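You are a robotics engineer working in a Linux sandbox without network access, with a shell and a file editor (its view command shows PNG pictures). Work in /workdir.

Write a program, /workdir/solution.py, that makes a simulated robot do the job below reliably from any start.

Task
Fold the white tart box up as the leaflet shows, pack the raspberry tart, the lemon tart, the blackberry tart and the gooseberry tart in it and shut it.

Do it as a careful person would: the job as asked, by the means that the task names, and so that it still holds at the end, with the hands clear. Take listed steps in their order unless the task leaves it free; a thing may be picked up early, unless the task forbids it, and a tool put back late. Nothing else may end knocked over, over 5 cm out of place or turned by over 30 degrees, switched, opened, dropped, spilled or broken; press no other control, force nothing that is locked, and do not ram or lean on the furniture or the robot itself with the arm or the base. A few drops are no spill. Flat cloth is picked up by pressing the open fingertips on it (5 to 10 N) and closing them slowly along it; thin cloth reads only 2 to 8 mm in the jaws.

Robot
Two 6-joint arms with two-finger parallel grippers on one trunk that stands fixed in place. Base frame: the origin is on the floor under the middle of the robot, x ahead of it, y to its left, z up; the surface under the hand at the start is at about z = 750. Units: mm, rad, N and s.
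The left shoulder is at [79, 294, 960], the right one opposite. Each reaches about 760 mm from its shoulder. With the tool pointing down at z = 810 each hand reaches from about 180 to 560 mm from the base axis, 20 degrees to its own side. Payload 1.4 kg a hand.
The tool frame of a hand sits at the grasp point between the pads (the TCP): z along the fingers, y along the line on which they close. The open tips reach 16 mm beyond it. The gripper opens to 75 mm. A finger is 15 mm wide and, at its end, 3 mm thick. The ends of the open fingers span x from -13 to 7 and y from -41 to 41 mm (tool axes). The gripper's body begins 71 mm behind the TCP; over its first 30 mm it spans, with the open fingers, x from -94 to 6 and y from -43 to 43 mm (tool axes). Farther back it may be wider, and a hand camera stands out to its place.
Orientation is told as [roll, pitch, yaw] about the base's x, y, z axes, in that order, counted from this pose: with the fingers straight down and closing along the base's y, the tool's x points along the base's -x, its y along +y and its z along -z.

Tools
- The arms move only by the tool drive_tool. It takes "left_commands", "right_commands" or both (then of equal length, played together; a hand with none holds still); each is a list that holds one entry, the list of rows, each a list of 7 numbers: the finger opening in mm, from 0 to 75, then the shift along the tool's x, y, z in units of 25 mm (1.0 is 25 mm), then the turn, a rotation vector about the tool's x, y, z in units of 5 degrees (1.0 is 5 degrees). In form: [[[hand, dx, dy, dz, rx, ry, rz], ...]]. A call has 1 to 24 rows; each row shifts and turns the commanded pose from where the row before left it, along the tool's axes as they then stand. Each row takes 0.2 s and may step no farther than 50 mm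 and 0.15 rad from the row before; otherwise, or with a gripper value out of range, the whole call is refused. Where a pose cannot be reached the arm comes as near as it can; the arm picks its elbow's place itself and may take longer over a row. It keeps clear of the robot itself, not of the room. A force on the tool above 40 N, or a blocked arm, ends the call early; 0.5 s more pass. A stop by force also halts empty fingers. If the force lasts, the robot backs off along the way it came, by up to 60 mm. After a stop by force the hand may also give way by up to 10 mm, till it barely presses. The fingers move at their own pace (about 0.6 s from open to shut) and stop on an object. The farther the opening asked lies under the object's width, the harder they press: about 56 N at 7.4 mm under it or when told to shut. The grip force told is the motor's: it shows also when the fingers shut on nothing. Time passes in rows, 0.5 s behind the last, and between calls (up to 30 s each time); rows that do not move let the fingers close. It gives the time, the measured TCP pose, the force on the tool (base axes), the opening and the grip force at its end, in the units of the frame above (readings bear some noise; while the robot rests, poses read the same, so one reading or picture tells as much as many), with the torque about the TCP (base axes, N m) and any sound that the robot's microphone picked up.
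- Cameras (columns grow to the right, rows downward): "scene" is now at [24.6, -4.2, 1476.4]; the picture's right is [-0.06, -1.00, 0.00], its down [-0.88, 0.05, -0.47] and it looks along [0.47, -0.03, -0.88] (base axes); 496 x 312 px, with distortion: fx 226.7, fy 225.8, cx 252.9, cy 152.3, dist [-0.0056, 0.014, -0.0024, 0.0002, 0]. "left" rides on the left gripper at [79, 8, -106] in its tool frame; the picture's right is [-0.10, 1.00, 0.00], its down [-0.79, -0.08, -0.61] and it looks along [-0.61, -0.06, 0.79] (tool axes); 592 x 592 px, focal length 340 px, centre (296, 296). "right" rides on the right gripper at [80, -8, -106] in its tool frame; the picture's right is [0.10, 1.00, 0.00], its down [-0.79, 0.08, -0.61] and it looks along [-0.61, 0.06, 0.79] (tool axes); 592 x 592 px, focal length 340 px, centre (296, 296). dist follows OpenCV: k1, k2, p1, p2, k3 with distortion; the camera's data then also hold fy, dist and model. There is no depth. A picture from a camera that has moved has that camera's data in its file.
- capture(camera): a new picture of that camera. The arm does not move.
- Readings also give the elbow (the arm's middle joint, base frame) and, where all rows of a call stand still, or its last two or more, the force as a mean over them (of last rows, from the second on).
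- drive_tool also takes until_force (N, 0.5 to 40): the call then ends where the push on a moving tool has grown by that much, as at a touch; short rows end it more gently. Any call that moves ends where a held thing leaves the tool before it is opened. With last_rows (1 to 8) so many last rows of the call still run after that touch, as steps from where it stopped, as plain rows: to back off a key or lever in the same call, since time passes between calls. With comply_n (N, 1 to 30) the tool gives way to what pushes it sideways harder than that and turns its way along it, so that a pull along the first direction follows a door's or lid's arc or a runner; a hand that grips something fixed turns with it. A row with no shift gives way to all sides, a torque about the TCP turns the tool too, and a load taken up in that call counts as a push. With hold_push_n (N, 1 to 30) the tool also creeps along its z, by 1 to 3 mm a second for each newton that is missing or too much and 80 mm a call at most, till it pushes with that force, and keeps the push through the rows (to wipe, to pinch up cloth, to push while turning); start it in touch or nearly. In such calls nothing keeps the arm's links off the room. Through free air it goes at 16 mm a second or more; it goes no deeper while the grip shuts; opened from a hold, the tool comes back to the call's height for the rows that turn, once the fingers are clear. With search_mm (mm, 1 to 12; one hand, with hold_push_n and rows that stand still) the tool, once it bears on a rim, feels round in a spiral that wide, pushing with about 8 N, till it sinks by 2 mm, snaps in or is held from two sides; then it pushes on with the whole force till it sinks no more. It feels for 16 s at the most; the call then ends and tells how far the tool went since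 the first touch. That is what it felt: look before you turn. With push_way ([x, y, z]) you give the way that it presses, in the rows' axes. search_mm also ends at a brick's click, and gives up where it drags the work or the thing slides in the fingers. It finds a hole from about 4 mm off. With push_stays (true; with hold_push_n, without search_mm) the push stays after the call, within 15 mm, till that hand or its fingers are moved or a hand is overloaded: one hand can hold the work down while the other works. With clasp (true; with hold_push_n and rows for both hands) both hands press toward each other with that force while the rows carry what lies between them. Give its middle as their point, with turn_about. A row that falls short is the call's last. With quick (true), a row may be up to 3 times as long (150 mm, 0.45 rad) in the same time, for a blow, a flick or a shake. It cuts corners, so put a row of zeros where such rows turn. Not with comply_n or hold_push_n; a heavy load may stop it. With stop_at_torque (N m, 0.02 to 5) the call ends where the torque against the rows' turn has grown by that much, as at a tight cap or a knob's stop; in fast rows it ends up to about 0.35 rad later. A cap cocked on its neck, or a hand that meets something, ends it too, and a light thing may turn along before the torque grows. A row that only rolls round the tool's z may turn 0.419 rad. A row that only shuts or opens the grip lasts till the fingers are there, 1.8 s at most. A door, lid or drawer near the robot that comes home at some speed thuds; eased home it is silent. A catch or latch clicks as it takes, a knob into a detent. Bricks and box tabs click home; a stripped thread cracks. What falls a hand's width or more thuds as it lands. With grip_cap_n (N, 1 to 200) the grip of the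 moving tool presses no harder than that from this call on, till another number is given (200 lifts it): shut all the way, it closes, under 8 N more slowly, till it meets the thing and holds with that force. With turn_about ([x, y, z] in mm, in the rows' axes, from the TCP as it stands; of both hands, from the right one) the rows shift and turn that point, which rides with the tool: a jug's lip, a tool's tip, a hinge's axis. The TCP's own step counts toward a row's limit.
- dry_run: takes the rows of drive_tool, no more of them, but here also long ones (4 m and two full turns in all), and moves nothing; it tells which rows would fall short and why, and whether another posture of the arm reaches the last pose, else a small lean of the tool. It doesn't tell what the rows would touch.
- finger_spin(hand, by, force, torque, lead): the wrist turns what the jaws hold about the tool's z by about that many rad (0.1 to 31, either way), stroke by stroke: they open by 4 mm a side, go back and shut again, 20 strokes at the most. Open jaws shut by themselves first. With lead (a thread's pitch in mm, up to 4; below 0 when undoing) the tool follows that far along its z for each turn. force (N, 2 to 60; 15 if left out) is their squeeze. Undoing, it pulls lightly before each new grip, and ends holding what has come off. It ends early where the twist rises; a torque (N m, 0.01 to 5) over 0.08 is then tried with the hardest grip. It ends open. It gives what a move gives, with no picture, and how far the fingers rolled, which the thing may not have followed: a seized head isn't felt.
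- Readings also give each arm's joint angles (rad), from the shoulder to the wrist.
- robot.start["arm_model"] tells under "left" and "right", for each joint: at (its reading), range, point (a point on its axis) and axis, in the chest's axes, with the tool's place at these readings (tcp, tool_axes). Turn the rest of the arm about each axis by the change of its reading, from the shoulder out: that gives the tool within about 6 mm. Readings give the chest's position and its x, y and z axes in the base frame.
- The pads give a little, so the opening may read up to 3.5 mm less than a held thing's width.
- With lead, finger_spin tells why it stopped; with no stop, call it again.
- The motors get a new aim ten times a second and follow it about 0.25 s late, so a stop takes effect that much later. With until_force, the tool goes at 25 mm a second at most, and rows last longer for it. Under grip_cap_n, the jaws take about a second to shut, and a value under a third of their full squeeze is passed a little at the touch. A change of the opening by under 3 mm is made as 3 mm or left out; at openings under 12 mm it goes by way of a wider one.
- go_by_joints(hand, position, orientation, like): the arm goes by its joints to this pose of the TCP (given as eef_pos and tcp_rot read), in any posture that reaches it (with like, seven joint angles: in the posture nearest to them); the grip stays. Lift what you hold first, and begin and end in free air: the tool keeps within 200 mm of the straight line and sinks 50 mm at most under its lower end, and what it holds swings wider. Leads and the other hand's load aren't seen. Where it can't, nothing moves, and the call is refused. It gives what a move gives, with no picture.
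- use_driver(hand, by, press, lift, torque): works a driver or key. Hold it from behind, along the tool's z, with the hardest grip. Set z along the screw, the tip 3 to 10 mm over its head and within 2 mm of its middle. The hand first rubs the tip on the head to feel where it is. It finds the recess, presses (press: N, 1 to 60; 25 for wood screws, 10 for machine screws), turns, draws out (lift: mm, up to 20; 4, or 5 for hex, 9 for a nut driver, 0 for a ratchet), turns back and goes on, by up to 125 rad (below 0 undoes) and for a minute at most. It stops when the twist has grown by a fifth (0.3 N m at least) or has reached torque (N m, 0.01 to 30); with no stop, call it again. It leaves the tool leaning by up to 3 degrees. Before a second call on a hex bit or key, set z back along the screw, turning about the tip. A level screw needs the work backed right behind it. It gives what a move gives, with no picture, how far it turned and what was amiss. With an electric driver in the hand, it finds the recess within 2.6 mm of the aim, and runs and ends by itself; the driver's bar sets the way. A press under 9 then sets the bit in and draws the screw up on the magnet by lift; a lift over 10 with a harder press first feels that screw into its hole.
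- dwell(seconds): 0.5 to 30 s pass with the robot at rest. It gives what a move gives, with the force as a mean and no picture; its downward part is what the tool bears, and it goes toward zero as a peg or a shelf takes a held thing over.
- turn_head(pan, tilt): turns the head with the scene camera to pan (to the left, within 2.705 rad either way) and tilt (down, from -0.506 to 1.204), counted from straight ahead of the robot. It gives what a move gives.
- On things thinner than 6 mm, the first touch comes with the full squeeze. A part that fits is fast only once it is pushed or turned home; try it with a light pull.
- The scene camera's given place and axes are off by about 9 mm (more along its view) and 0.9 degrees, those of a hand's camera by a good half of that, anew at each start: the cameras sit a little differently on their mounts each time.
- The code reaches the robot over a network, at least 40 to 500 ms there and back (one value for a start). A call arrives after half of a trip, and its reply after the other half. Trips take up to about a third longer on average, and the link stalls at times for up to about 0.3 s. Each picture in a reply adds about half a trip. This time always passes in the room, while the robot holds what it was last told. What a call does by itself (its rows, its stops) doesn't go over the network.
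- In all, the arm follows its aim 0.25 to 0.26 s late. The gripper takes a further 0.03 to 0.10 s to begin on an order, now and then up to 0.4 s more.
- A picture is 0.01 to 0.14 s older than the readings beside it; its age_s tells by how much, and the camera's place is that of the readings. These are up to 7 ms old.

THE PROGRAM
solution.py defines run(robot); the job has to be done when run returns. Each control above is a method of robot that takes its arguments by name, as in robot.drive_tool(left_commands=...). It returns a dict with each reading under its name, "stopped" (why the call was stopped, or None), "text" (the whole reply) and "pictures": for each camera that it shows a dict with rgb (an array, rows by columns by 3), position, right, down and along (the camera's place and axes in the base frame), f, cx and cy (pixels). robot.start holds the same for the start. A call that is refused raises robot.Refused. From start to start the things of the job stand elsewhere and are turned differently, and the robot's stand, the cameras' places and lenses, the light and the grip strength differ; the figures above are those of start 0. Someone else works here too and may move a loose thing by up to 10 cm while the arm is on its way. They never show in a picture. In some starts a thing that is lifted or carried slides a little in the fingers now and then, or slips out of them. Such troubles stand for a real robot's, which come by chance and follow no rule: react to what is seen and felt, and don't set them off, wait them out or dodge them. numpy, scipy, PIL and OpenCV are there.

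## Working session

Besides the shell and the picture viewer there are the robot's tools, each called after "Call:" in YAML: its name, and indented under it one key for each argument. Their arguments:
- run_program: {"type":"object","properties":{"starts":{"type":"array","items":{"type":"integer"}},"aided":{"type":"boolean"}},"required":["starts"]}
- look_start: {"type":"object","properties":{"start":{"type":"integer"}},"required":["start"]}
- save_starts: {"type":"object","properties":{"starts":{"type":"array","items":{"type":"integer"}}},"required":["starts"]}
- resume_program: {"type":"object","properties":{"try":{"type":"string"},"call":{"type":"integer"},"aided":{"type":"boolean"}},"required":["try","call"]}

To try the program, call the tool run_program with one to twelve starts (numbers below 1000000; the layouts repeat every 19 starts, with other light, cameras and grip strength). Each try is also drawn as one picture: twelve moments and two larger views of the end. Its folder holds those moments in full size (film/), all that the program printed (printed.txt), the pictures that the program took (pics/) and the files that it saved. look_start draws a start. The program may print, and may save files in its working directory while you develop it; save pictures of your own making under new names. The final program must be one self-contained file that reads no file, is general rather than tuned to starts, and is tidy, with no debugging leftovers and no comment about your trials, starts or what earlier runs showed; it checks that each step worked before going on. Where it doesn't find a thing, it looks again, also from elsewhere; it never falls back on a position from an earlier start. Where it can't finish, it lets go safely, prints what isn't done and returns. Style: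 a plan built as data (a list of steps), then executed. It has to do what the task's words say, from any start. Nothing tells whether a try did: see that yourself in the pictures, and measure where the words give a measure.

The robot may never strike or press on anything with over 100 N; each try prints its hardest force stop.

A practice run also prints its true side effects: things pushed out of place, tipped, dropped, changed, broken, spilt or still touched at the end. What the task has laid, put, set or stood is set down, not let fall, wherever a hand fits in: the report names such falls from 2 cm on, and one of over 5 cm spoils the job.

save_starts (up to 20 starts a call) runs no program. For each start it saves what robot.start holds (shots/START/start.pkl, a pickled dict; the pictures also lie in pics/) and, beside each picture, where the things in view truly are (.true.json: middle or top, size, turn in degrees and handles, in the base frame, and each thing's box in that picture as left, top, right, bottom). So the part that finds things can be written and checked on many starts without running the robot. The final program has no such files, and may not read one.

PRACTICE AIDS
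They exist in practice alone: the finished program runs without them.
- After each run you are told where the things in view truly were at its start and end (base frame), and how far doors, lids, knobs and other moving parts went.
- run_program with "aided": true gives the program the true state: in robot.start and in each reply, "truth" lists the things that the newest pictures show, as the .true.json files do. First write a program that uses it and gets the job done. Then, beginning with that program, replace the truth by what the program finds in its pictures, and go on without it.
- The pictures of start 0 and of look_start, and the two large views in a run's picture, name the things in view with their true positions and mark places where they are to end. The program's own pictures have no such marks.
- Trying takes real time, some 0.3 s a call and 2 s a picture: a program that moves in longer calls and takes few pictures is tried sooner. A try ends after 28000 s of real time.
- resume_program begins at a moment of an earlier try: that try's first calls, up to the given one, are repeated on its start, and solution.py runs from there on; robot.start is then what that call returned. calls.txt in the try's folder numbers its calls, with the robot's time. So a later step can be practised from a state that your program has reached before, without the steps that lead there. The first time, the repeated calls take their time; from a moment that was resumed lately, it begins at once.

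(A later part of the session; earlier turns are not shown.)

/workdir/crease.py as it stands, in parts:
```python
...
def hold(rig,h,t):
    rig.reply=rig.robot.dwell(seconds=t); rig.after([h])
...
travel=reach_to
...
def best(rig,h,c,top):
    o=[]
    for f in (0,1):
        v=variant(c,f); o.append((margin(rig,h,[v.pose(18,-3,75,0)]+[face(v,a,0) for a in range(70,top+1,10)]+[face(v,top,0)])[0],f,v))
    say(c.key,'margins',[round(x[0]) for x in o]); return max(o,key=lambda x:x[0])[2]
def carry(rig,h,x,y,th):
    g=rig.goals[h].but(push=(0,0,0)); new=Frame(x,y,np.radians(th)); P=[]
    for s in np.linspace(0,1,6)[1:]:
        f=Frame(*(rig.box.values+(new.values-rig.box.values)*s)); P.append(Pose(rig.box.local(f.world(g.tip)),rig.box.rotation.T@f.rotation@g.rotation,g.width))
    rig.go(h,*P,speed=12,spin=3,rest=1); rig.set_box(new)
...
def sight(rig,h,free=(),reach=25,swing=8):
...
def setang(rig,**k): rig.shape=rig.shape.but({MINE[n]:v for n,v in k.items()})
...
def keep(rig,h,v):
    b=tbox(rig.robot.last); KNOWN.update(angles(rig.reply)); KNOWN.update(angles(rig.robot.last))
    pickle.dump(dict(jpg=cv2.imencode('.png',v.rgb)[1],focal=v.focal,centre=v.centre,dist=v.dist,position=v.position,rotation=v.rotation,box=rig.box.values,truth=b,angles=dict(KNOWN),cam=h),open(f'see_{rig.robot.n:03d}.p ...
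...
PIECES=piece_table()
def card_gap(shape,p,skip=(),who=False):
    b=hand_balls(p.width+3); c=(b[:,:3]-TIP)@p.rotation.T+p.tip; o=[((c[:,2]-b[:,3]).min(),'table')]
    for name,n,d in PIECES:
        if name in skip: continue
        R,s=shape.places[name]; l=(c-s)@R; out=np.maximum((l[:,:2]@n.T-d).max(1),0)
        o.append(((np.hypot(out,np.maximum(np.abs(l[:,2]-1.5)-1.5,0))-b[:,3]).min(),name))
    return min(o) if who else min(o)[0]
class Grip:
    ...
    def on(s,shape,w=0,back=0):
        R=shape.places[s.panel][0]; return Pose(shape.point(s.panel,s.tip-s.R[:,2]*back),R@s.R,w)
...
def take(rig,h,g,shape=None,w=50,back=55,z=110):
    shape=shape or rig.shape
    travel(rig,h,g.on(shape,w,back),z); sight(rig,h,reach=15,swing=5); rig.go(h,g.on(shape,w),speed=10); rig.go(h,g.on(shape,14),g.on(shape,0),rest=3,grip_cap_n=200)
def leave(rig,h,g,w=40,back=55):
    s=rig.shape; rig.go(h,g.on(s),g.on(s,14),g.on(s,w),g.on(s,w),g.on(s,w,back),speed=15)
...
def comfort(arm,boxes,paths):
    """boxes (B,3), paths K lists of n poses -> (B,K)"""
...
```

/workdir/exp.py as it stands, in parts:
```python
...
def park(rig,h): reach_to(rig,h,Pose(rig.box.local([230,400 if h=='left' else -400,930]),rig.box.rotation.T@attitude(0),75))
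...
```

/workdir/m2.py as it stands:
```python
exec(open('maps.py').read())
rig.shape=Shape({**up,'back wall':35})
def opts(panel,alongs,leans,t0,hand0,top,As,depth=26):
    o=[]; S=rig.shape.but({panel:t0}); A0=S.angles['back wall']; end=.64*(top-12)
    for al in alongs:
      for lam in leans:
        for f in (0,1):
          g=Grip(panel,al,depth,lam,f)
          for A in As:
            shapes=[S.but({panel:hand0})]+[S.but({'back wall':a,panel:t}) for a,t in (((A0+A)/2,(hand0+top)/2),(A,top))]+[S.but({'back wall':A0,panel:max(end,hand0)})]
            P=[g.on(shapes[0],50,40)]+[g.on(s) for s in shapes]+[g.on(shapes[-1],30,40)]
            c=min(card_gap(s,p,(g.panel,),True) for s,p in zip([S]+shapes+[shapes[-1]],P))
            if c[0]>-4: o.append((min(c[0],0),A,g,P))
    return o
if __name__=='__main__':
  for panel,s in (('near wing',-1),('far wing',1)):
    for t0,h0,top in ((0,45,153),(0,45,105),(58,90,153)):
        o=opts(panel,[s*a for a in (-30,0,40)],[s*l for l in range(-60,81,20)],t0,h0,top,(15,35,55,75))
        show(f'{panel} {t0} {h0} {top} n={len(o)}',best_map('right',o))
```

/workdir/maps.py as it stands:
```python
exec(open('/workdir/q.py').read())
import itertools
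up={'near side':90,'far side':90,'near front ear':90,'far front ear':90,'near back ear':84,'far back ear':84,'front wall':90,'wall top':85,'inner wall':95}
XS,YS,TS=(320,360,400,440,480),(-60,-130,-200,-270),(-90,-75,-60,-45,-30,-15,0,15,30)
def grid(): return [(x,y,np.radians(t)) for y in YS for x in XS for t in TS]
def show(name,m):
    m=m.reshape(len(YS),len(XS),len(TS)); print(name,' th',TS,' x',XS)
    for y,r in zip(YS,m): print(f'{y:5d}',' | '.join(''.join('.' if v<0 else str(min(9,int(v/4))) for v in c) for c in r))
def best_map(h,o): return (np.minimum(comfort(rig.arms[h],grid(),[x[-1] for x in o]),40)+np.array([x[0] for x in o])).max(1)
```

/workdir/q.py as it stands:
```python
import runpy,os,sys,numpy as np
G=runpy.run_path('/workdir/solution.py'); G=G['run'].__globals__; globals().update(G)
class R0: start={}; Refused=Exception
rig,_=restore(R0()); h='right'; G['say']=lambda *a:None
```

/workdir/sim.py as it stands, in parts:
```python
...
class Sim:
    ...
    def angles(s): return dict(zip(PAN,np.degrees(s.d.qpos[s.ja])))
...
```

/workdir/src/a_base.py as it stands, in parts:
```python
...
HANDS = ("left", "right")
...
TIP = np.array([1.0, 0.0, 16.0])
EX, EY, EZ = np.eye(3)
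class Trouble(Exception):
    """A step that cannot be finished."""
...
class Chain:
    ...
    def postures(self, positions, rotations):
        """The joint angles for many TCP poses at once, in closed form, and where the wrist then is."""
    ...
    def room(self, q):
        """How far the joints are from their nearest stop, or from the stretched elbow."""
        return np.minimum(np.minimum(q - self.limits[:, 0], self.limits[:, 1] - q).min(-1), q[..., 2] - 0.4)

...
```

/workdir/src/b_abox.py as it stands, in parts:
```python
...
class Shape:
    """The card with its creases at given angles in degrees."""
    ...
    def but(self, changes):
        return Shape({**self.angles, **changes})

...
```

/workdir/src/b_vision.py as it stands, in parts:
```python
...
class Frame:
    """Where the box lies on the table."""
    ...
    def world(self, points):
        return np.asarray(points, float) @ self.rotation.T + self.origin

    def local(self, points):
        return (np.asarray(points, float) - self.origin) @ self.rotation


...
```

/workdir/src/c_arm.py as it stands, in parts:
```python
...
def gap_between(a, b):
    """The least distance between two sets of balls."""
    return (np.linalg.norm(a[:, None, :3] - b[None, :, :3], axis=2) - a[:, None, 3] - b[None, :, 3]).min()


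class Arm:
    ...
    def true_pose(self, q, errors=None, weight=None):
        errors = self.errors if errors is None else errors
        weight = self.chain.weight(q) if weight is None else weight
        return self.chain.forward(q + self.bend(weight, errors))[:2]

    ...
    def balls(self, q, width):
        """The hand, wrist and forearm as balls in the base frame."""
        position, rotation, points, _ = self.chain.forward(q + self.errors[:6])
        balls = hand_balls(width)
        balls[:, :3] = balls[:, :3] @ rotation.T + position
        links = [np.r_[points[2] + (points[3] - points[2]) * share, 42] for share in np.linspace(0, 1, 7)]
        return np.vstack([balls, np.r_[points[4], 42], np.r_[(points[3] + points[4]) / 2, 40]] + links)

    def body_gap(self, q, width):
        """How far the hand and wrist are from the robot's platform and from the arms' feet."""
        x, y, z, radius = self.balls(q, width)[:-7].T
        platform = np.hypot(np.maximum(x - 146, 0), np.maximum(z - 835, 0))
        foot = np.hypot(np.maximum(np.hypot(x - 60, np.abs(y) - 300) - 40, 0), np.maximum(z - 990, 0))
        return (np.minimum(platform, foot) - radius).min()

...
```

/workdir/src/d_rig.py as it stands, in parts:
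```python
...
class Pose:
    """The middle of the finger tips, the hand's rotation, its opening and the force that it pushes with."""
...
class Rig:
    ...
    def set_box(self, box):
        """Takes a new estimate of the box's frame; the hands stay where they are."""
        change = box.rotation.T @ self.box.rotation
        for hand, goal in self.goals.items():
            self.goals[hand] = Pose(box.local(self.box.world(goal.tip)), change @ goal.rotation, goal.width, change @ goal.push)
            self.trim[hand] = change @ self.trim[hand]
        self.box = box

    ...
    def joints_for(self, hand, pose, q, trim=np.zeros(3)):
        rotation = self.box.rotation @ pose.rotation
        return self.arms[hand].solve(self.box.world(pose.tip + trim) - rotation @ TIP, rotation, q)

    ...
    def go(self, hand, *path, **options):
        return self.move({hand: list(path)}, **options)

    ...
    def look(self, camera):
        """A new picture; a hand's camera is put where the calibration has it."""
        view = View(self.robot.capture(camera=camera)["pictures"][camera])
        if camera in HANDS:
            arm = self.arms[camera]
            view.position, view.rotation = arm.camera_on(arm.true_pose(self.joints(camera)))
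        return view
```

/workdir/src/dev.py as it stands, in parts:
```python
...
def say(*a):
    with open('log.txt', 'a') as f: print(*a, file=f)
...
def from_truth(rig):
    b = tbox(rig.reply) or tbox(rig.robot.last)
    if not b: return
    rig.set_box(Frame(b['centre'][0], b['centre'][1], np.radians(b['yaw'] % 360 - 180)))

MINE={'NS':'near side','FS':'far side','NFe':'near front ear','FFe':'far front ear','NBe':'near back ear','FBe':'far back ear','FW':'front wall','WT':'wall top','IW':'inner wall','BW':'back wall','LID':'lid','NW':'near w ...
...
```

```bash
cd /workdir && sed -i "s/if __name__=='__main__':/if len(sys.argv)>1:/" m2.py && time python3 m2.py 1
```

```text
near wing 0 45 153 n=89  th (-90, -75, -60, -45, -30, -15, 0, 15, 30)  x (320, 360, 400, 440, 480)
  -60 .11...... | .111..... | 213212... | 55776.... | 66997....
 -130 .02...... | 11....... | 2330..... | 65763.... | 66991....
 -200 .1....... | 12....... | 331...... | 6863..... | 6994.....
 -270 0........ | 1........ | 740...... | 862...... | 8941.....
near wing 0 45 105 n=133  th (-90, -75, -60, -45, -30, -15, 0, 15, 30)  x (320, 360, 400, 440, 480)
  -60 .222...79 | 0221..389 | 223212999 | 777769998 | 899999968
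 -130 022...189 | 222...799 | 4330.0799 | 877658999 | 999999979
 -200 12....599 | 22...1899 | 431..8999 | 986558999 | 999999999
 -270 1....2999 | 21...6999 | 740.18999 | 964589999 | 999999999
near wing 58 90 153 n=89  th (-90, -75, -60, -45, -30, -15, 0, 15, 30)  x (320, 360, 400, 440, 480)
  -60 3333.41.. | 333155... | 977995... | 999998... | 9999990..
 -130 333..40.. | 333052... | 98767.... | 99998.... | 999991...
 -200 32...20.. | 33..50... | 98733.... | 99780.... | 99973....
 -270 2....1..4 | 3..01...3 | 9655..... | 9953..... | 9995.....
far wing 0 45 153 n=89  th (-90, -75, -60, -45, -30, -15, 0, 15, 30)  x (320, 360, 400, 440, 480)
  -60 ..2872... | ..6791... | 04999.... | 59998.... | 59997....
 -130 ..25..... | .3662.... | 24893.... | 19792.... | 99991....
 -200 ..61..... | .450..... | 5664..... | 7965..... | 9995.....
 -270 .02...... | 061...... | 454...... | 866...... | 969......
far wing 0 45 105 n=133  th (-90, -75, -60, -45, -30, -15, 0, 15, 30)  x (320, 360, 400, 440, 480)
  -60 .068992.. | 069999... | 699998... | 999995... | 99999....
 -130 ..4974... | 169993... | 569991... | 99999.... | 99999....
 -200 .1865.... | 04865.... | 79984.... | 89993.... | 99991....
 -270 .161..... | 0672..... | 5976..... | 9987..... | 9997.....
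far wing 58 90 153 n=89  th (-90, -75, -60, -45, -30, -15, 0, 15, 30)  x (320, 360, 400, 440, 480)
  -60 ..2899899 | 156999778 | 379999647 | 6999974.0 | 699996...
 -130 ..2999999 | 138999999 | 649998889 | 899996449 | 999996..8
 -200 ..7998999 | .69999999 | 599999999 | 799987699 | 999973089
 -270 .27989999 | 189999999 | 899999999 | 999987999 | 999953699
real	0m5.490s
user	0m5.642s
sys	0m0.047s
```

```bash
cd /workdir && cat >> crease.py <<'E'
def flap_options(rig,panel,hand0s,top,As,depth=18):
    S=rig.shape; A0=S.angles['back wall']; end=.64*(top-12); o=[]; s={'near wing':-1,'far wing':1,'flap':0}[panel]
    for al in ([s*a for a in (-30,-5,20,40)] if s else (-45,0,45)):
      for lam in range(-70,71,14):
        for f in (0,1):
          g=Grip(panel,al,depth,lam,f)
          for h0 in hand0s:
            first=S.but({panel:h0}); a=[g.on(first,70,45),g.on(first,70)]
            c0=min(card_gap(S,p) for p in a)
            if c0<0: continue
            for A in As:
                shapes=[first]+[S.but({'back wall':b,panel:t}) for b,t in (((A0+A)/2,(h0+top)/2),(A,top))]+[S.but({panel:max(end,h0)})]
                P=[g.on(s) for s in shapes]+[g.on(shapes[-1],30,45)]
                c=min(card_gap(s,p,(g.panel,)) for s,p in zip(shapes+[shapes[-1]],P))
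                if c>-3: o.append((min(c,0)*3+min(c0-3,0)-abs(A-A0)/6-(h0-S.angles[panel])/8-abs(lam)/25,(h0,A,round(c0),round(c)),g,a+P))
    return o
def fold_flap(rig,h,panel,hand0s,top,As=(35,50,65)):
    o=flap_options(rig,panel,hand0s,top,As); m=comfort(rig.arms[h],[rig.box.values],[x[-1] for x in o])[0]
    i=(np.minimum(m,25)+np.array([x[0] for x in o])).argmax(); _,(h0,A,*c),g,P=o[i]; say('fold',panel,round(m[i]),h0,A,c,g.args,len(o))
    S=rig.shape; A0=S.angles['back wall']; end=.64*(top-12)
    travel(rig,h,P[0],230); sight(rig,h,reach=15,swing=5); rig.go(h,P[1],speed=10); rig.go(h,P[1].but(width=40),P[1].but(width=14),P[2],rest=3,grip_cap_n=200)
    rig.go(h,*[g.on(S.but({'back wall':A0+(A-A0)*s,panel:h0+(top-h0)*s})) for s in np.linspace(0,1,int((top-h0)/5))],speed=15); hold(rig,h,8)
    rig.go(h,*[g.on(S.but({'back wall':A+(A0-A)*s,panel:top+(max(end,h0)-top)*s})) for s in np.linspace(0,1,9)],speed=15)
    rig.go(h,P[-2].but(width=14),P[-2].but(width=30),P[-2].but(width=30),P[-1],speed=15)
    A=angles(rig.reply); rig.shape=S.but({MINE[k]:v for k,v in A.items() if k in ('BW','LID','NW','FWg','FL')})
def shift_box(rig,h,x,y,th):
    o=[]
    for k in ('near side','far side'):
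      for al in (-20,20,45):
        for lam in range(-40,41,20):
            for f in (0,1):
                g=Grip(k,al,26,lam,f); P=[g.on(rig.shape,50,55),g.on(rig.shape,50)]
                if min(card_gap(rig.shape,p) for p in P)>4: o.append((g,P))
    m=np.minimum(comfort(rig.arms[h],[rig.box.values,(x,y,np.radians(th))],[P for g,P in o]).min(0),30)-[abs(g.args[2])/10 for g,P in o]; g=o[m.argmax()][0]; say('shift',round(m.max()),g.panel,g.args)
    take(rig,h,g); carry(rig,h,x,y,th); leave(rig,h,g); sight(rig,h,reach=15,swing=5)
E
./x 071 256 <<'E'
from_truth(rig); setang(rig,BW=35)
shift_box(rig,h,410,-120,-17)
fold_flap(rig,h,'near wing',(15,30,45),105)
if rig.shape.angles['near wing']<40: setang(rig,NW=58)
fold_flap(rig,h,'near wing',(60,75,90),155)
E
grep -v '^#' /tmp/fk/log.txt
```

```text
runs/071_start14/ck_at_256.pkl
FAKE FAIL Trouble('the right hand cannot reach [ -67. -183.   77.] of the box') ["fold_flap:rig.go(h,*[g.on(S.but({'back wall':A0+(A-A0)*s,panel:h0+(top-h0)*s})) for s in n", 'go:return self.move({hand: list(path)}, **options)', 'move:planned = {hand: self.rows_for(hand, path) for hand, path in poses.items()}']
shift 30 near side (-20, 26, 0, 1)
fold near wing 8 45 35 [1, 12] (-20, 18, -42, 0) 483
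fold near wing -15 60 35 [29, 1] (30, 18, -28, 1) 213
```

```bash
cd /workdir && cat > m3.py <<'E'
exec(open('maps.py').read())
for panel in ('near wing','far wing','flap'):
    for t0,h0,top in ((0,(15,30,45),105),(58,(60,80,100),155),(0,(15,30,45),155)):
        rig.shape=Shape({**up,'back wall':35,panel:t0})
        o=flap_options(rig,panel,h0,top,(25,35,50,65),22)
        show(f'{panel} {t0} {top} n={len(o)}',comfort(rig.arms['right'],grid(),[x[-1] for x in o]).max(1))
E
time python3 m3.py
```

```text
near wing 0 105 n=669  th (-90, -75, -60, -45, -30, -15, 0, 15, 30)  x (320, 360, 400, 440, 480)
  -60 .111...99 | .111..299 | 332213999 | 676769998 | 699999968
 -130 .110..399 | 111...899 | 4320.0999 | 876557999 | 999999989
 -200 11....899 | 111..3999 | 531..7999 | 985559999 | 999999999
 -270 1....2999 | 10...7999 | 730.08999 | 996569999 | 999899999
near wing 58 155 n=351  th (-90, -75, -60, -45, -30, -15, 0, 15, 30)  x (320, 360, 400, 440, 480)
  -60 3332052.. | 333266... | 977993... | 99999.... | 99997....
 -130 332.051.. | 332063... | 977980... | 99995.... | 99992....
 -200 33..030.. | 33.050... | 97763.... | 99991.... | 9998.....
 -270 2...010.. | 30.02.... | 9745..... | 9974..... | 9992.....
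near wing 0 155 n=347  th (-90, -75, -60, -45, -30, -15, 0, 15, 30)  x (320, 360, 400, 440, 480)
  -60 ..00..... | ..11..... | ..2213... | .0676.... | .0997....
 -130 ..1...... | ..1...... | .320..... | .6653.... | .7992....
 -200 .0....... | .1....... | 331...... | 485...... | 3994.....
 -270 ......... | 1........ | 730...... | 992...... | 9952.....
far wing 0 105 n=669  th (-90, -75, -60, -45, -30, -15, 0, 15, 30)  x (320, 360, 400, 440, 480)
  -60 .15995... | 078993... | 899990... | 99999.... | 99997....
 -130 ..696.... | 05995.... | 69994.... | 99993.... | 99990....
 -200 .0750.... | 0696..... | 6996..... | 9997..... | 9996.....
 -270 .150..... | 1660..... | 6860..... | 9990..... | 999......
far wing 58 155 n=351  th (-90, -75, -60, -45, -30, -15, 0, 15, 30)  x (320, 360, 400, 440, 480)
  -60 .13799899 | 055999999 | 399999999 | 699999999 | 699999779
 -130 0.4996699 | 239998999 | 799999999 | 999999999 | 999999999
 -200 ..4744999 | 149966999 | 599999999 | 999999999 | 999999999
 -270 .24328999 | 179659999 | 799989999 | 999999999 | 999999999
far wing 0 155 n=347  th (-90, -75, -60, -45, -30, -15, 0, 15, 30)  x (320, 360, 400, 440, 480)
  -60 ..353.... | .1580.... | 2396..... | 6993..... | 699......
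 -130 ..250.... | .344..... | 1992..... | 598...... | 996......
 -200 ..42..... | 0150..... | 555...... | 993...... | 991......
 -270 ..2...... | 061...... | 560...... | 66....... | 95.......
flap 0 105 n=648  th (-90, -75, -60, -45, -30, -15, 0, 15, 30)  x (320, 360, 400, 440, 480)
  -60 75..29999 | 620269999 | 633699999 | 963799999 | 982999999
 -130 50.059999 | 6..279999 | 4.2699999 | 435999999 | 766999999
 -200 200269999 | 000699999 | 0.2799999 | 025999999 | 747999999
 -270 ..2699999 | 003999999 | ..3999999 | 026999999 | 479999999
flap 58 155 n=300  th (-90, -75, -60, -45, -30, -15, 0, 15, 30)  x (320, 360, 400, 440, 480)
  -60 ........0 | .......13 | .......27 | ......249 | ......389
 -130 ........2 | ........5 | ......036 | ......079 | .....0489
 -200 ........2 | .......24 | .......48 | ......369 | .....1599
 -270 .......24 | ......027 | ......367 | .....2499 | .....3899
flap 0 155 n=300  th (-90, -75, -60, -45, -30, -15, 0, 15, 30)  x (320, 360, 400, 440, 480)
  -60 ........0 | .......1. | .......23 | ......242 | ......386
 -130 ......... | ......... | ......000 | ......021 | .....0441
 -200 ......... | ......... | ......... | ......210 | .....131.
 -270 ......... | ......... | ......... | .....2... | .....332.
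real	0m23.768s
user	0m23.851s
sys	0m0.112s
```

```bash
cd /workdir && ./x 071 256 <<'E'
from_truth(rig); setang(rig,BW=35)
shift_box(rig,h,410,-170,12)
fold_flap(rig,h,'flap',(0,15,30),105,(20,35))
if rig.shape.angles['flap']<40: setang(rig,FL=58)
fold_flap(rig,h,'flap',(60,75,90),160,(10,20,35))
park(rig,h); rig.look('scene')
E
grep -v '^#' /tmp/fk/log.txt
```

```text
runs/071_start14/ck_at_256.pkl
FAKE FAIL ValueError('matmul: Input operand 1 has a mismatch in its core dimension 0, with gufunc signature (n?,k),(k,m?)->(n?,m?) (size 0 is different from 3)') ["run:fold_flap(rig,h,'flap',(60,75,90),160,(10,20,35))"]
shift 30 near side (-20, 26, 0, 1)
fold flap 32 0 35 [4, 3] (-45, 18, 56, 0) 324
```

```bash
cd /workdir && cat > m4.py <<'E'
exec(open('maps.py').read())
for top in (150,155,160,165):
  for depth in (22,28):
    row=[]
    for al,lam in ((0,0),(-45,30),(-45,45),(-45,60),(-55,70),(45,-45)):
        S=Shape({**up,'back wall':35,'flap':top})
        c=max(card_gap(S,Grip('flap',al,depth,lam,f).on(S),('flap',),True) for f in (0,1)); c2=max(card_gap(S,Grip('flap',al,depth,lam,f).on(S),('flap','near wing','far wing'),True) for f in (0,1))
        row.append(f'{c[0]:.0f}{c[1][:6]}/{c2[0]:.0f}')
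    print(top,depth,row)
print(Grip('flap',-45,22,45,0).on(Shape({})).tip, Grip('flap',-45,22,45,0).on(Shape({})).rotation)
E
python3 m4.py
```

```text
150 22 ['5lid/5', '5lid/5', '5lid/5', '-13near w/-3', '-10lid/-10', '5lid/5']
150 28 ['8lid/8', '8lid/8', '8lid/8', '-10near w/0', '-11near w/-11', '8lid/8']
155 22 ['3lid/3', '3lid/3', '-3lid/-3', '-15near w/-10', '-16lid/-16', '-3lid/-3']
155 28 ['6lid/6', '5lid/5', '-0lid/-0', '-12near w/-8', '-14lid/-14', '-0lid/-0']
160 22 ['-4lid/-4', '-7lid/-7', '-11lid/-11', '-17lid/-17', '-14lid/-14', '-11lid/-11']
160 28 ['-2lid/-2', '-5lid/-5', '-9lid/-9', '-16lid/-16', '-17lid/-17', '-9lid/-9']
165 22 ['-16near b/-16', '-17lid/-17', '-13lid/-13', '-18near w/-17', '-17lid/-17', '-13lid/-13']
165 28 ['-13lid/-13', '-15lid/-15', '-14lid/-14', '-16near w/-16', '-17lid/-17', '-14lid/-14']
[  45.  -336.     1.5] [[-0.7  0.   0.7]
 [ 0.7  0.   0.7]
 [ 0.   1.   0. ]]
```

```bash
cd /workdir && sed -i 's/def flap_options(rig,panel,hand0s,top,As,depth=18):/def flap_options(rig,panel,hand0s,top,As):\n    depth=18 if top<130 else 25/' crease.py && ./x 071 256 <<'E'
from_truth(rig); setang(rig,BW=35)
shift_box(rig,h,410,-170,12)
fold_flap(rig,h,'flap',(0,15,30),105,(20,35))
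if rig.shape.angles['flap']<40: setang(rig,FL=58)
fold_flap(rig,h,'flap',(60,75,90),155,(15,25,35))
park(rig,h); rig.look('scene')
E
grep -v '^#' /tmp/fk/log.txt
```

```text
runs/071_start14/ck_at_256.pkl
fake ok
shift 30 near side (-20, 26, 0, 1)
fold flap 32 0 35 [4, 3] (-45, 18, 56, 0) 324
fold flap 32 60 15 [29, 4] (-45, 25, 14, 0) 270
```

Call:
resume_program:
  try: "071_start14"
  call: 256
  aided: true

```text
start 14: the program crashed; ended at 663 s after 16 calls; force stops 0; side effects: none; picture: runs/072_start14/film.png
truly, at the start (base frame, mm): white tart box middle [350.0, -206.0, 751.0], turned 161.0 degrees; raspberry tart middle [378.0, 179.0, 763.0], turned -114.0 degrees; white tart box inside top [349.0, -208.0, 753.0], turned 161.0 degrees; lemon tart middle [343.0, 100.0, 763.0], turned -114.0 degrees; blackberry tart middle [456.0, 145.0, 763.0], turned -114.0 degrees; gooseberry tart middle [422.0, 66.0, 763.0], turned -114.0 degrees; small baking sheet middle [400.0, 123.0, 755.0], turned -114.0 degrees; white tart box right front ear middle [284.0, -59.0, 751.0], turned to -0.0 degrees (shut 90.0, open 0.0); white tart box right side middle [245.0, -170.0, 751.0], turned to 0.0 degrees (shut 90.0, open 0.0); white tart box front wall middle [388.0, -96.0, 751.0], turned to -0.0 degrees (shut 90.0, open 0.0); white tart box wall top middle [397.0, -70.0, 751.0], turned to -0.0 degrees (shut 90.0, open 0.0); white tart box inner wall middle [406.0, -44.0, 751.0], turned to 0.0 degrees (shut 90.0, open 0.0); white tart box right back ear middle [207.0, -279.0, 751.0], turned to 0.0 degrees (shut 90.0, open 0.0); white tart box left front ear middle [493.0, -131.0, 751.0], turned to -0.0 degrees (shut 90.0, open 0.0);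 white tart box left side middle [455.0, -242.0, 751.0], turned to 0.0 degrees (shut 90.0, open 0.0); white tart box back wall middle [312.0, -316.0, 751.0], turned to -0.0 degrees (shut 90.0, open 0.0)
truly, at the end (base frame, mm): white tart box middle [433.0, -170.0, 751.0], turned -173.0 degrees; raspberry tart middle [378.0, 179.0, 763.0], turned -114.0 degrees; white tart box inside top [433.0, -171.0, 753.0], turned -173.0 degrees; lemon tart middle [343.0, 100.0, 763.0], turned -114.0 degrees; blackberry tart middle [456.0, 145.0, 763.0], turned -114.0 degrees; gooseberry tart middle [422.0, 66.0, 763.0], turned -114.0 degrees; white tart box lid flap middle [467.0, -449.0, 884.0], turned to 62.7 degrees (shut 90.0, open 0.0); white tart box lid middle [458.0, -376.0, 821.0], turned to -1.5 degrees (shut 90.0, open 0.0); white tart box right lid wing middle [358.0, -391.0, 823.0], turned to 1.3 degrees (shut 90.0, open 0.0); white tart box left lid wing middle [559.0, -367.0, 823.0], turned to 1.0 degrees (shut 90.0, open 0.0); white tart box back wall middle [447.0, -281.0, 764.0], turned to 31.7 degrees (shut 90.0, open 0.0); white tart box right back ear middle [385.0, -267.0, 776.0], turned to 83.6 degrees (shut 90.0, open 0.0); white tart box left back ear middle [503.0, -253.0, 776.0], turned to 83.6 degrees (shut 90.0, open 0.0); white tart box right side middle [347.0, -180.0, 776.0], turned to 89.0 degrees (shut 90.0, open 0.0); white tart box left side middle [520.0, -159.0, 776.0], turned to 89.0 degrees (shut 90.0, open 0.0); small baking sheet middle [400.0, 123.0, 755.0], turned -114.0 degrees
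truly, parts that move: white tart box right front ear turns from 90 (shut) to 0 (open) degrees: -0 at the start, -0 to 89.6 on the way, 89.6 at the end; white tart box right side turns from 90 (shut) to 0 (open) degrees: 0 at the start, 0 to 91.5 on the way, 89 at the end; white tart box front wall turns from 90 (shut) to 0 (open) degrees: -0 at the start, -0 to 89.5 on the way, 89.5 at the end; white tart box wall top turns from 90 (shut) to 0 (open) degrees: -0 at the start, -0 to 80.5 on the way, 80.5 at the end; white tart box inner wall turns from 90 (shut) to 0 (open) degrees: 0 at the start, 0 to 98.6 on the way, 98.6 at the end; white tart box right back ear turns from 90 (shut) to 0 (open) degrees: 0 at the start, 0 to 89.9 on the way, 83.6 at the end; white tart box left front ear turns from 90 (shut) to 0 (open) degrees: -0 at the start, -0 to -0 on the way, -0 at the end; white tart box left side turns from 90 (shut) to 0 (open) degrees: 0 at the start, 0 to 91.2 on the way, 89 at the end
Traceback (most recent call last):
  File "solution.py", line 1344, in run
    fold_flap(rig,h,'flap',(60,75,90),155,(15,25,35))
    ~~~~~~~~~^^^^^^^^^^^^^^^^^^^^^^^^^^^^^^^^^^^^^^^^
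  File "solution.py", line 1323, in fold_flap
    travel(rig,h,P[0],230); sight(rig,h,reach=15,swing=5); rig.go(h,P[1],speed=10); rig.go(h,P[1].but(width=40),P[1].but(width=14),P[2],rest=3,grip_cap_n=200)
    ~~~~~~^^^^^^^^^^^^^^^^
  File "solution.py", line 854, in reach_to
    rig.go(h,a,*mid,b,p,spin=7.5)
    ~~~~~~^^^^^^^^^^^^^^^^^^^^^^^
  File "solution.py", line 696, in go
    return self.move({hand: list(path)}, **options)
           ~~~~~~~~~^^^^^^^^^^^^^^^^^^^^^^^^^^^^^^^
  File "solution.py", line 666, in move
    planned = {hand: self.rows_for(hand, path) for hand, path in poses.items()}
                     ~~~~~~~~~~~~~^^^^^^^^^^^^
  File "solution.py", line 653, in rows_for
    raise Trouble(f"the {hand} hand cannot reach {np.round(pose.tip)} of the box")
<run_path>.Trouble: the right hand cannot reach [  34. -283.  230.] of the box
```

```bash
cd /workdir && sed -i 's/s\/ \[FN\]Be\[0-9\]+\/\/g;/s\/ [FN]Be[0-9]+\/\/g; ${L2X}/' l2; sed -i "s/^W=\${W:-200} S='\(.*\)' /W=\${W:-200} S=\"\1\" /" l2; cat l2 lg; L2X='s/ (FS|NS|FW|IW|WT|NFe|FFe)[0-9]+//g;' ./l2 072 | tail -32
```

```text
#!/bin/bash
W=${W:-200} S="s/ M\[[^ ]*//g; s/ r\[[^ ]*//g; s/ tilt\[.*\]//; s/\.[0-9]([],])/\1/g; s/ [FN]Be[0-9]+//g; ${L2X} s/ G[0-9]+//g; s/( l g.*) r g\[[^B]*/\1 /" ./lg $1 $2
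#!/bin/bash
d=$(ls -d /workdir/runs/${2}* | tail -1); echo $d; tail -n ${1:-60} $d/log.txt | grep -vE "${V:-^$}" | sed -E "${S:-s/ M\[[^ ]*//; s/ r\[[^ ]*//; s/ G[0-9]+//; s/ tip\[[^v]*//; s/ tilt\[.*\]//; s/\.[0-9]([],])/\1/g}" | cut -c1-${W:-150}; tail -1 $d/printed.txt 2>/dev/null | cut -c1-200
/workdir/runs/072_start14
shift 30 near side (-20, 26, 0, 1)
#257 r g[-86,-20,82] e[-1,0,0] w50 F[0,0,2] B372,-91,751,-6 BW35 FWg1 LID-1 NW1 
  sight 0.83 53 tip[-94, -22, 82] vs truth[-6, -2, -0] yaw-1.5
#259 r g[-86,-20,28] e[-0,2,-1] w50 F[-2,-1,3] B372,-91,751,-6 BW35 LID-1 NW1 
#260 r g[-86,-20,28] e[1,3,-3] w2 F[0,2,1] B374,-92,752,-7 BW34 LID-1 NW1 
#261 r g[-34,-121,28] e[-1,4,-1] w2 F[3,3,0] B403,-166,753,13 BW34 FWg1 LID-1 NW1 
#262 r g[-86,-20,82] e[4,5,0] w40 F[0,0,-3] B403,-166,751,13 BW34 FWg1 LID-1 NW1 
  sight 0.82 79 tip[-82, -23, 85] vs truth[-6, -4, 2] yaw-1.2
fold flap 32 0 35 [4, 3] (-45, 18, 56, 0) 324
#264 r g[2,-294,230] e[-2,2,-2] w67 F[0,0,1] B403,-166,751,13 BW34 FWg1 LID-1 NW1 
#265 r g[8,-309,154] e[0,2,1] w70 F[0,1,2] B403,-166,751,13 BW34 FWg1 LID-1 NW1 
  sight 0.72 40 tip[16, -285, 155] vs truth[9, 18, -0] yaw-6.7
#267 r g[45,-289,139] e[-1,2,-0] w70 F[0,-3,1] B403,-166,751,13 BW34 FWg1 LID-1 NW1 
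#268 r g[45,-289,139] e[1,1,-0] w2 F[2,-4,-1] B406,-163,754,11 tilt2 BW33 FL2 FWg1 LID-1 NW1 
#269 r g[45,-260,141] e[1,5,-2] w2 F[0,0,3] B446,-169,757,3 tilt3 BW30 FL108 FWg1 NW1 
#270 r g[45,-260,141] e[1,2,0] w2 F[-1,0,3] B451,-175,756,2 tilt3 BW31 FL108 FWg1 NW1 
#271 r g[45,-272,147] e[3,-2,5] w2 F[-4,3,0] B435,-172,757,6 tilt4 BW32 FL65 FWg1 LID-1 NW1 
#272 r g[8,-270,172] e[3,1,3] w30 F[3,-2,0] B433,-170,751,7 BW32 FL63 FWg1 LID-2 NW1 
fold flap 28 60 25 [28, 4] (-45, 25, 14, 0) 270
<run_path>.Trouble: the right hand cannot reach [  34. -283.  230.] of the box
```

```bash
cd /workdir && cat >> crease.py <<'E'
def balls_gap(shape,c,r,skip=()):
    """c (...,n,3) in box frame"""
    o=c[...,2]-r
    for name,n,d in PIECES:
        if name in skip: continue
        R,s=shape.places[name]; l=(c-s)@R; out=np.maximum((l[...,:2]@n.T-d).max(-1),0)
        o=np.minimum(o,np.hypot(out,np.maximum(np.abs(l[...,2]-1.5)-1.5,0))-r)
    return o.min(-1)
def posture(rig,h,p):
    arm=rig.arms[h]; R=rig.box.rotation@p.rotation; q=arm.chain.postures(rig.box.world(p.tip)-R@TIP,R)[0]
    q=rig.joints_for(h,p,q-arm.errors[:6]); return q if q is not None and arm.chain.room(q)>.05 else None
def travel(rig,h,p,z=None):
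    arm=rig.arms[h]; g=rig.goals[h].but(push=(0,0,0)); other=rig.arms[[x for x in HANDS if x!=h][0]]; ob=other.balls(other.q,40); w=max(g.width,p.width)
    qb=posture(rig,h,p)
    if qb is None: raise Trouble('no reach')
    def ups(p,q):
        o=[[]]
        for back,up in ((0,40),(40,0),(0,90),(50,50),(90,0)):
            k=posture(rig,h,p.but(shift=EZ*up-p.rotation[:,2]*back))
            if k is not None: o.append([k])
        return o
    def legs(Q): return np.concatenate([np.linspace(a,b,int(np.abs((b-a)*[1,1,1,.5,.5,.3]).max()/.06)+2)[1:] for a,b in zip(Q,Q[1:])])
    def gap(Q):
        L=legs(Q); B=np.array([arm.balls(q,w) for q in L]); c=balls_gap(rig.shape,rig.box.local(B[...,:3]),B[...,3])
        n=len(L); ease=np.maximum(0,20-6*np.minimum(np.arange(n),np.arange(n)[::-1]))
        return min((c+ease).min(),min(gap_between(b,ob) for b in B[::2])-15,min(arm.body_gap(q,w) for q in L[::2])-15)
    cands=[[arm.q]+a+m+b+[qb] for a in ups(g,arm.q) for b in ups(p,qb) for k in (0,.2,.4) for m in [[((a or [arm.q])[0]+(b or [qb])[0])/2-k*np.array([0,.8,.3,-1.1,0,0])] if k else []] if not m or arm.chain.room(m[0])>.06]
    cands.sort(key=lambda Q:len(legs(Q))); best=(-1e9,None)
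    for Q in cands:
        c=gap(Q)
        if c>best[0]: best=(c,Q)
        if c>18: break
    if best[0]<15: say('travel gap',round(best[0]))
    L=legs(best[1]); P=[]
    for i,q in enumerate(L[:-1]):
        pos,R=arm.true_pose(q); P.append(Pose(rig.box.local(pos+R@TIP),rig.box.rotation.T@R,g.width if i<2 else p.width))
    rig.go(h,*P,p,spin=8,speed=40)
reach_to=travel
_sight=sight
def sight(rig,h,*a,**k):
    if rig.shape.angles['back wall']<10: return _sight(rig,h,*a,**k)
    if 'pictures' in rig.robot.start:
        keep(rig,h,rig.look(h)); rig.look('scene'); r=rig.reply; rig.reply={**r,'truth':rig.robot.last['truth']}
    from_truth(rig); rig.shape=rig.shape.but({MINE[k]:v for k,v in angles(rig.reply).items() if k in ('BW','LID','NW','FWg','FL')})
    if 'pictures' in rig.robot.start: rig.set_box(Frame(*(rig.box.values+[3,0,0])))
E
./x 072 272 <<'E'
from_truth(rig); setang(rig,BW=32,FL=63)
fold_flap(rig,h,'flap',(60,75,90),155,(15,25,35))
shift_box(rig,h,420,-110,-38)
for w,k in (('near wing','NW'),('far wing','FWg')):
    fold_flap(rig,h,w,(0,15,30,45),105)
    if rig.shape.angles[w]<40: setang(rig,**{k:58})
    fold_flap(rig,h,w,(60,75,90),155)
park(rig,h); rig.look('scene')
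E
grep -v '^#' /tmp/fk/log.txt
```

```text
runs/072_start14/ck_at_272.pkl
call 286 ['right'] gap 295 low 66 body 25
call 287 ['right'] gap 333 low 75 body 25
call 288 ['right'] gap 333 low 86 body 25
call 289 ['right'] gap 333 low 86 body 25
fake ok
fold flap 31 60 15 [28, 4] (-45, 25, 14, 0) 270
shift 30 near side (-20, 26, 0, 1)
fold near wing 1 45 35 [3, 15] (-20, 18, 0, 1) 538
travel gap 15
fold near wing 19 75 35 [18, 4] (5, 25, -28, 1) 186
fold far wing 25 0 35 [3, 9] (-30, 18, 70, 0) 538
travel gap 4
fold far wing 28 90 35 [10, 2] (-30, 25, 14, 0) 186
```

```bash
cd /workdir && ./x 072 272 <<'E'
from_truth(rig); setang(rig,BW=32,FL=63)
fold_flap(rig,h,'flap',(60,75,90),155,(15,25,35))
if rig.shape.angles['flap']<70: setang(rig,FL=88)
fold_flap(rig,h,'near wing',(0,15,30,45),105)
if rig.shape.angles['near wing']<40: setang(rig,NW=58)
shift_box(rig,h,420,-110,-40)
fold_flap(rig,h,'near wing',(60,75,90),155)
fold_flap(rig,h,'far wing',(0,15,30,45),105)
if rig.shape.angles['far wing']<40: setang(rig,FWg=58)
fold_flap(rig,h,'far wing',(60,75,90),155)
park(rig,h); rig.look('scene')
E
grep -v '^#' /tmp/fk/log.txt
```

```text
runs/072_start14/ck_at_272.pkl
fake ok
fold flap 31 60 15 [28, 4] (-45, 25, 14, 0) 270
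fold near wing 36 30 35 [11, 5] (-20, 18, -14, 0) 478
shift 30 near side (-20, 26, 0, 1)
fold near wing 23 90 35 [22, 4] (5, 25, -28, 1) 186
fold far wing 32 0 35 [3, 9] (-30, 18, 70, 0) 538
travel gap 4
fold far wing 29 90 35 [10, 2] (-30, 25, 14, 0) 186
```

Call:
resume_program:
  try: "072_start14"
  call: 272
  aided: true

```text
start 14: the program ran to its end; ended at 830 s after 57 calls; force stops 0; side effects: none; picture: runs/073_start14/film.png
truly, at the start (base frame, mm): white tart box middle [350.0, -206.0, 751.0], turned 161.0 degrees; raspberry tart middle [378.0, 179.0, 763.0], turned -114.0 degrees; white tart box inside top [349.0, -208.0, 753.0], turned 161.0 degrees; lemon tart middle [343.0, 100.0, 763.0], turned -114.0 degrees; blackberry tart middle [456.0, 145.0, 763.0], turned -114.0 degrees; gooseberry tart middle [422.0, 66.0, 763.0], turned -114.0 degrees; small baking sheet middle [400.0, 123.0, 755.0], turned -114.0 degrees; white tart box right front ear middle [284.0, -59.0, 751.0], turned to -0.0 degrees (shut 90.0, open 0.0); white tart box right side middle [245.0, -170.0, 751.0], turned to 0.0 degrees (shut 90.0, open 0.0); white tart box front wall middle [388.0, -96.0, 751.0], turned to -0.0 degrees (shut 90.0, open 0.0); white tart box wall top middle [397.0, -70.0, 751.0], turned to -0.0 degrees (shut 90.0, open 0.0); white tart box inner wall middle [406.0, -44.0, 751.0], turned to 0.0 degrees (shut 90.0, open 0.0); white tart box right back ear middle [207.0, -279.0, 751.0], turned to 0.0 degrees (shut 90.0, open 0.0); white tart box left front ear middle [493.0, -131.0, 751.0], turned to -0.0 degrees (shut 90.0, open 0.0); white tart box left side middle [455.0, -242.0, 751.0], turned to 0.0 degrees (shut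 90.0, open 0.0); white tart box back wall middle [312.0, -316.0, 751.0], turned to -0.0 degrees (shut 90.0, open 0.0)
truly, at the end (base frame, mm): white tart box middle [418.0, -106.0, 751.0], turned 141.0 degrees; raspberry tart middle [378.0, 179.0, 763.0], turned -114.0 degrees; white tart box inside top [417.0, -107.0, 753.0], turned 141.0 degrees; lemon tart middle [343.0, 100.0, 763.0], turned -114.0 degrees; blackberry tart middle [456.0, 145.0, 763.0], turned -114.0 degrees; gooseberry tart middle [422.0, 66.0, 763.0], turned -114.0 degrees; white tart box lid flap middle [238.0, -328.0, 860.0], turned to 91.8 degrees (shut 90.0, open 0.0); white tart box lid middle [283.0, -273.0, 807.0], turned to -2.8 degrees (shut 90.0, open 0.0); white tart box left lid wing middle [360.0, -339.0, 809.0], turned to 0.4 degrees (shut 90.0, open 0.0); white tart box right lid wing middle [222.0, -218.0, 826.0], turned to 89.5 degrees (shut 90.0, open 0.0); white tart box back wall middle [347.0, -194.0, 762.0], turned to 26.2 degrees (shut 90.0, open 0.0); white tart box left back ear middle [407.0, -215.0, 776.0], turned to 82.3 degrees (shut 90.0, open 0.0); white tart box right back ear middle [314.0, -140.0, 777.0], turned to 81.7 degrees (shut 90.0, open 0.0); small baking sheet middle [400.0, 123.0, 755.0], turned -114.0 degrees; white tart box left side middle [486.0, -160.0, 776.0], turned to 88.9 degrees (shut 90.0, open 0.0); white tart box right side middle [351.0, -51.0, 776.0], turned to 88.7 degrees (shut 90.0, open 0.0)
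truly, parts that move: white tart box right front ear turns from 90 (shut) to 0 (open) degrees: -0 at the start, -0 to 89.6 on the way, 89.6 at the end; white tart box right side turns from 90 (shut) to 0 (open) degrees: 0 at the start, 0 to 89.1 on the way, 88.7 at the end; white tart box front wall turns from 90 (shut) to 0 (open) degrees: -0 at the start, -0 to 89.5 on the way, 89.5 at the end; white tart box wall top turns from 90 (shut) to 0 (open) degrees: -0 at the start, -0 to 80.5 on the way, 80.5 at the end; white tart box inner wall turns from 90 (shut) to 0 (open) degrees: 0 at the start, 0 to 98.6 on the way, 98.6 at the end; white tart box right back ear turns from 90 (shut) to 0 (open) degrees: 0 at the start, 0 to 84.2 on the way, 81.7 at the end; white tart box left front ear turns from 90 (shut) to 0 (open) degrees: -0 at the start, -0 to 89.6 on the way, 89.6 at the end; white tart box left side turns from 90 (shut) to 0 (open) degrees: 0 at the start, 0 to 89.1 on the way, 88.9 at the end
```

```bash
cd /workdir && L2X='s/ (FS|NS|FW|IW|WT|NFe|FFe)[0-9]+//g;' ./l2 60 | tail -60
```

```text
/workdir/runs/073_start14
fold flap 31 60 15 [28, 4] (-45, 25, 14, 0) 270
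#273 r g[34,-278,188] e[2,-0,1] w70 F[-8,3,-3] B433,-170,751,7 BW32 FL63 FWg1 LID-2 NW1 
#276 r g[45,-279,144] e[0,0,1] w70 F[-1,0,2] B433,-170,751,7 BW32 FL63 FWg1 LID-2 NW1 
#277 r g[45,-279,144] e[1,-0,0] w2 F[-4,2,0] B432,-166,751,7 BW32 FL62 FWg1 LID-2 NW1 
#278 r g[45,-282,63] e[1,1,0] w2 F[1,0,4] B439,-178,775,6 tilt15 BW31 FL154 FWg1 NW1 
#279 r g[45,-282,63] e[1,0,1] w2 F[0,0,2] B439,-178,775,6 tilt15 BW31 FL155 FWg1 NW1 
#280 r g[45,-266,140] e[4,-1,2] w2 F[1,0,1] B439,-170,752,7 tilt1 BW32 FL94 FWg1 LID-1 NW1 
#281 r g[34,-242,177] e[2,0,0] w30 F[1,0,-3] B434,-167,751,7 BW32 FL92 FWg1 LID-2 NW1 
fold near wing 36 30 35 [11, 5] (-20, 18, -14, 0) 490
#282 r g[-135,-231,119] e[-0,3,-5] w70 F[-1,-2,2] B434,-167,751,7 BW32 FL92 FWg1 LID-2 NW1 
#285 r g[-97,-232,95] e[0,2,-1] w70 F[-3,2,2] B434,-167,751,7 BW32 FL92 FWg1 LID-2 NW1 
#286 r g[-97,-232,95] e[3,-0,-0] w6 F[-1,-1,2] B443,-161,766,5 tilt7 BW31 FL92 FWg1 LID2 NW12 
#287 r g[-77,-222,110] e[10,3,-1] w6 F[-5,0,0] B465,-160,759,3 tilt4 BW31 FL92 FWg1 LID2 NW86 
#288 r g[-77,-222,110] e[7,3,-0] w6 F[-4,0,0] B463,-162,758,2 tilt3 BW31 FL92 FWg1 LID1 NW88 
#289 r g[-91,-229,100] e[-1,0,-2] w2 F[5,-2,-1] B425,-160,754,8 tilt1 BW29 FL92 FWg1 LID-2 NW59 
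#290 r g[-113,-220,138] e[3,1,0] w30 F[0,1,-3] B426,-160,751,9 BW30 FL92 FWg1 LID-2 NW50 
shift 30 near side (-20, 26, 0, 1)
#291 r g[-96,-87,95] e[1,1,-1] w50 F[-2,0,0] B426,-160,751,9 BW30 FL92 LID-2 NW50 
#292 r g[-86,-20,82] e[1,1,-0] w50 F[-5,-2,0] B426,-160,751,9 BW30 FWg1 LID-2 NW50 
#295 r g[-86,-20,28] e[0,1,0] w50 F[0,0,2] B426,-160,751,9 BW30 NW50 
#296 r g[-86,-20,28] e[2,1,-0] w2 F[-4,-1,1] B425,-159,752,9 BW30 NW50 
#297 r g[-73,103,28] e[4,0,1] w2 F[-5,-3,0] B418,-110,754,-39 tilt1 BW30 NW50 
#298 r g[-86,-20,82] e[1,4,-0] w40 F[1,0,-4] B418,-111,751,-39 BW30 NW50 
fold near wing 25 75 35 [13, 3] (30, 25, -28, 1) 186
#301 r g[-98,-186,123] e[1,3,-2] w70 F[1,4,1] B418,-111,751,-39 BW30 FL92 FWg1 LID-2 NW50 
#304 r g[-88,-185,79] e[0,0,-2] w70 F[-1,0,2] B418,-111,751,-39 BW30 FL92 FWg1 LID-2 NW50 
#305 r g[-88,-185,79] e[1,2,-3] w2 F[0,-4,0] B419,-107,757,-39 tilt3 BW28 FL92 FWg1 NW73 
#306 r g[-59,-184,76] e[4,3,-5] w2 F[-2,-2,2] B428,-116,752,-42 BW28 FL92 FWg1 LID1 NW150 
#307 r g[-59,-184,76] e[2,3,-3] w2 F[-2,-1,1] B426,-114,753,-42 tilt1 BW29 FL92 FWg1 LID1 NW151 
#308 r g[-81,-184,80] e[-1,0,-2] w2 F[2,3,0] B413,-106,754,-38 tilt1 BW29 FL92 FWg1 LID-2 NW92 
#309 r g[-80,-185,125] e[1,5,-4] w30 F[1,1,-2] B417,-107,751,-39 BW29 FL92 FWg1 LID-2 NW90 
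fold far wing 33 15 35 [5, 1] (-30, 18, 70, 0) 465
#310 r g[114,-231,82] e[-2,0,1] w70 F[0,1,2] B416,-109,768,-39 tilt10 BW28 FL92 LID-2 NW90 
#313 r g[99,-195,60] e[0,2,0] w70 F[-1,1,0] B416,-109,776,-39 tilt16 BW28 FL92 LID-2 NW90 
#314 r g[99,-195,60] e[0,2,0] w0 F[3,0,-1] B418,-106,755,-39 tilt2 BW26 FL92 LID-3 NW90 
#315 r g[77,-181,82] e[-2,1,-1] w0 F[3,0,-1] B418,-106,751,-39 BW26 FL92 LID-3 NW90 
#316 r g[77,-181,82] e[0,1,-0] w0 F[3,1,-1] B418,-106,751,-39 BW26 FL92 LID-3 NW90 
#317 r g[91,-190,70] e[3,2,-1] w0 F[-4,-1,2] B418,-106,751,-39 BW26 FL92 LID-3 NW90 
#318 r g[98,-222,101] e[2,3,-1] w30 F[0,1,-2] B418,-106,751,-39 BW26 FL92 LID-3 NW90 
fold far wing 26 90 35 [10, 2] (40, 25, 0, 0) 189
#319 r g[82,-236,143] e[-1,-0,-0] w70 F[0,0,1] B418,-106,751,-39 BW26 FL92 LID-3 NW90 
#322 r g[82,-254,101] e[0,2,-1] w70 F[-2,0,1] B418,-106,751,-39 BW26 FL92 LID-3 NW90 
#323 r g[82,-254,101] e[2,2,-3] w0 F[-3,-3,0] B418,-106,751,-39 BW26 FL92 LID-3 NW90 
#324 r g[59,-244,113] e[-0,0,-3] w0 F[0,1,2] B418,-106,751,-39 BW26 FL92 LID-3 NW90 
#325 r g[59,-244,113] e[-0,2,-2] w0 F[0,-1,3] B418,-106,751,-39 BW26 FL92 LID-3 NW90 
#326 r g[81,-254,101] e[2,2,-0] w0 F[-3,-3,0] B418,-106,751,-39 BW26 FL92 LID-3 NW90 
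#327 r g[80,-236,143] e[0,2,-3] w30 F[1,0,-3] B418,-106,751,-39 BW26 FL92 LID-3 NW90 
#328 r g[37,-349,180] e[-1,0,-2] w75 F[3,0,1] B418,-106,751,-39 BW26 FL92 LID-3 NW90 
```

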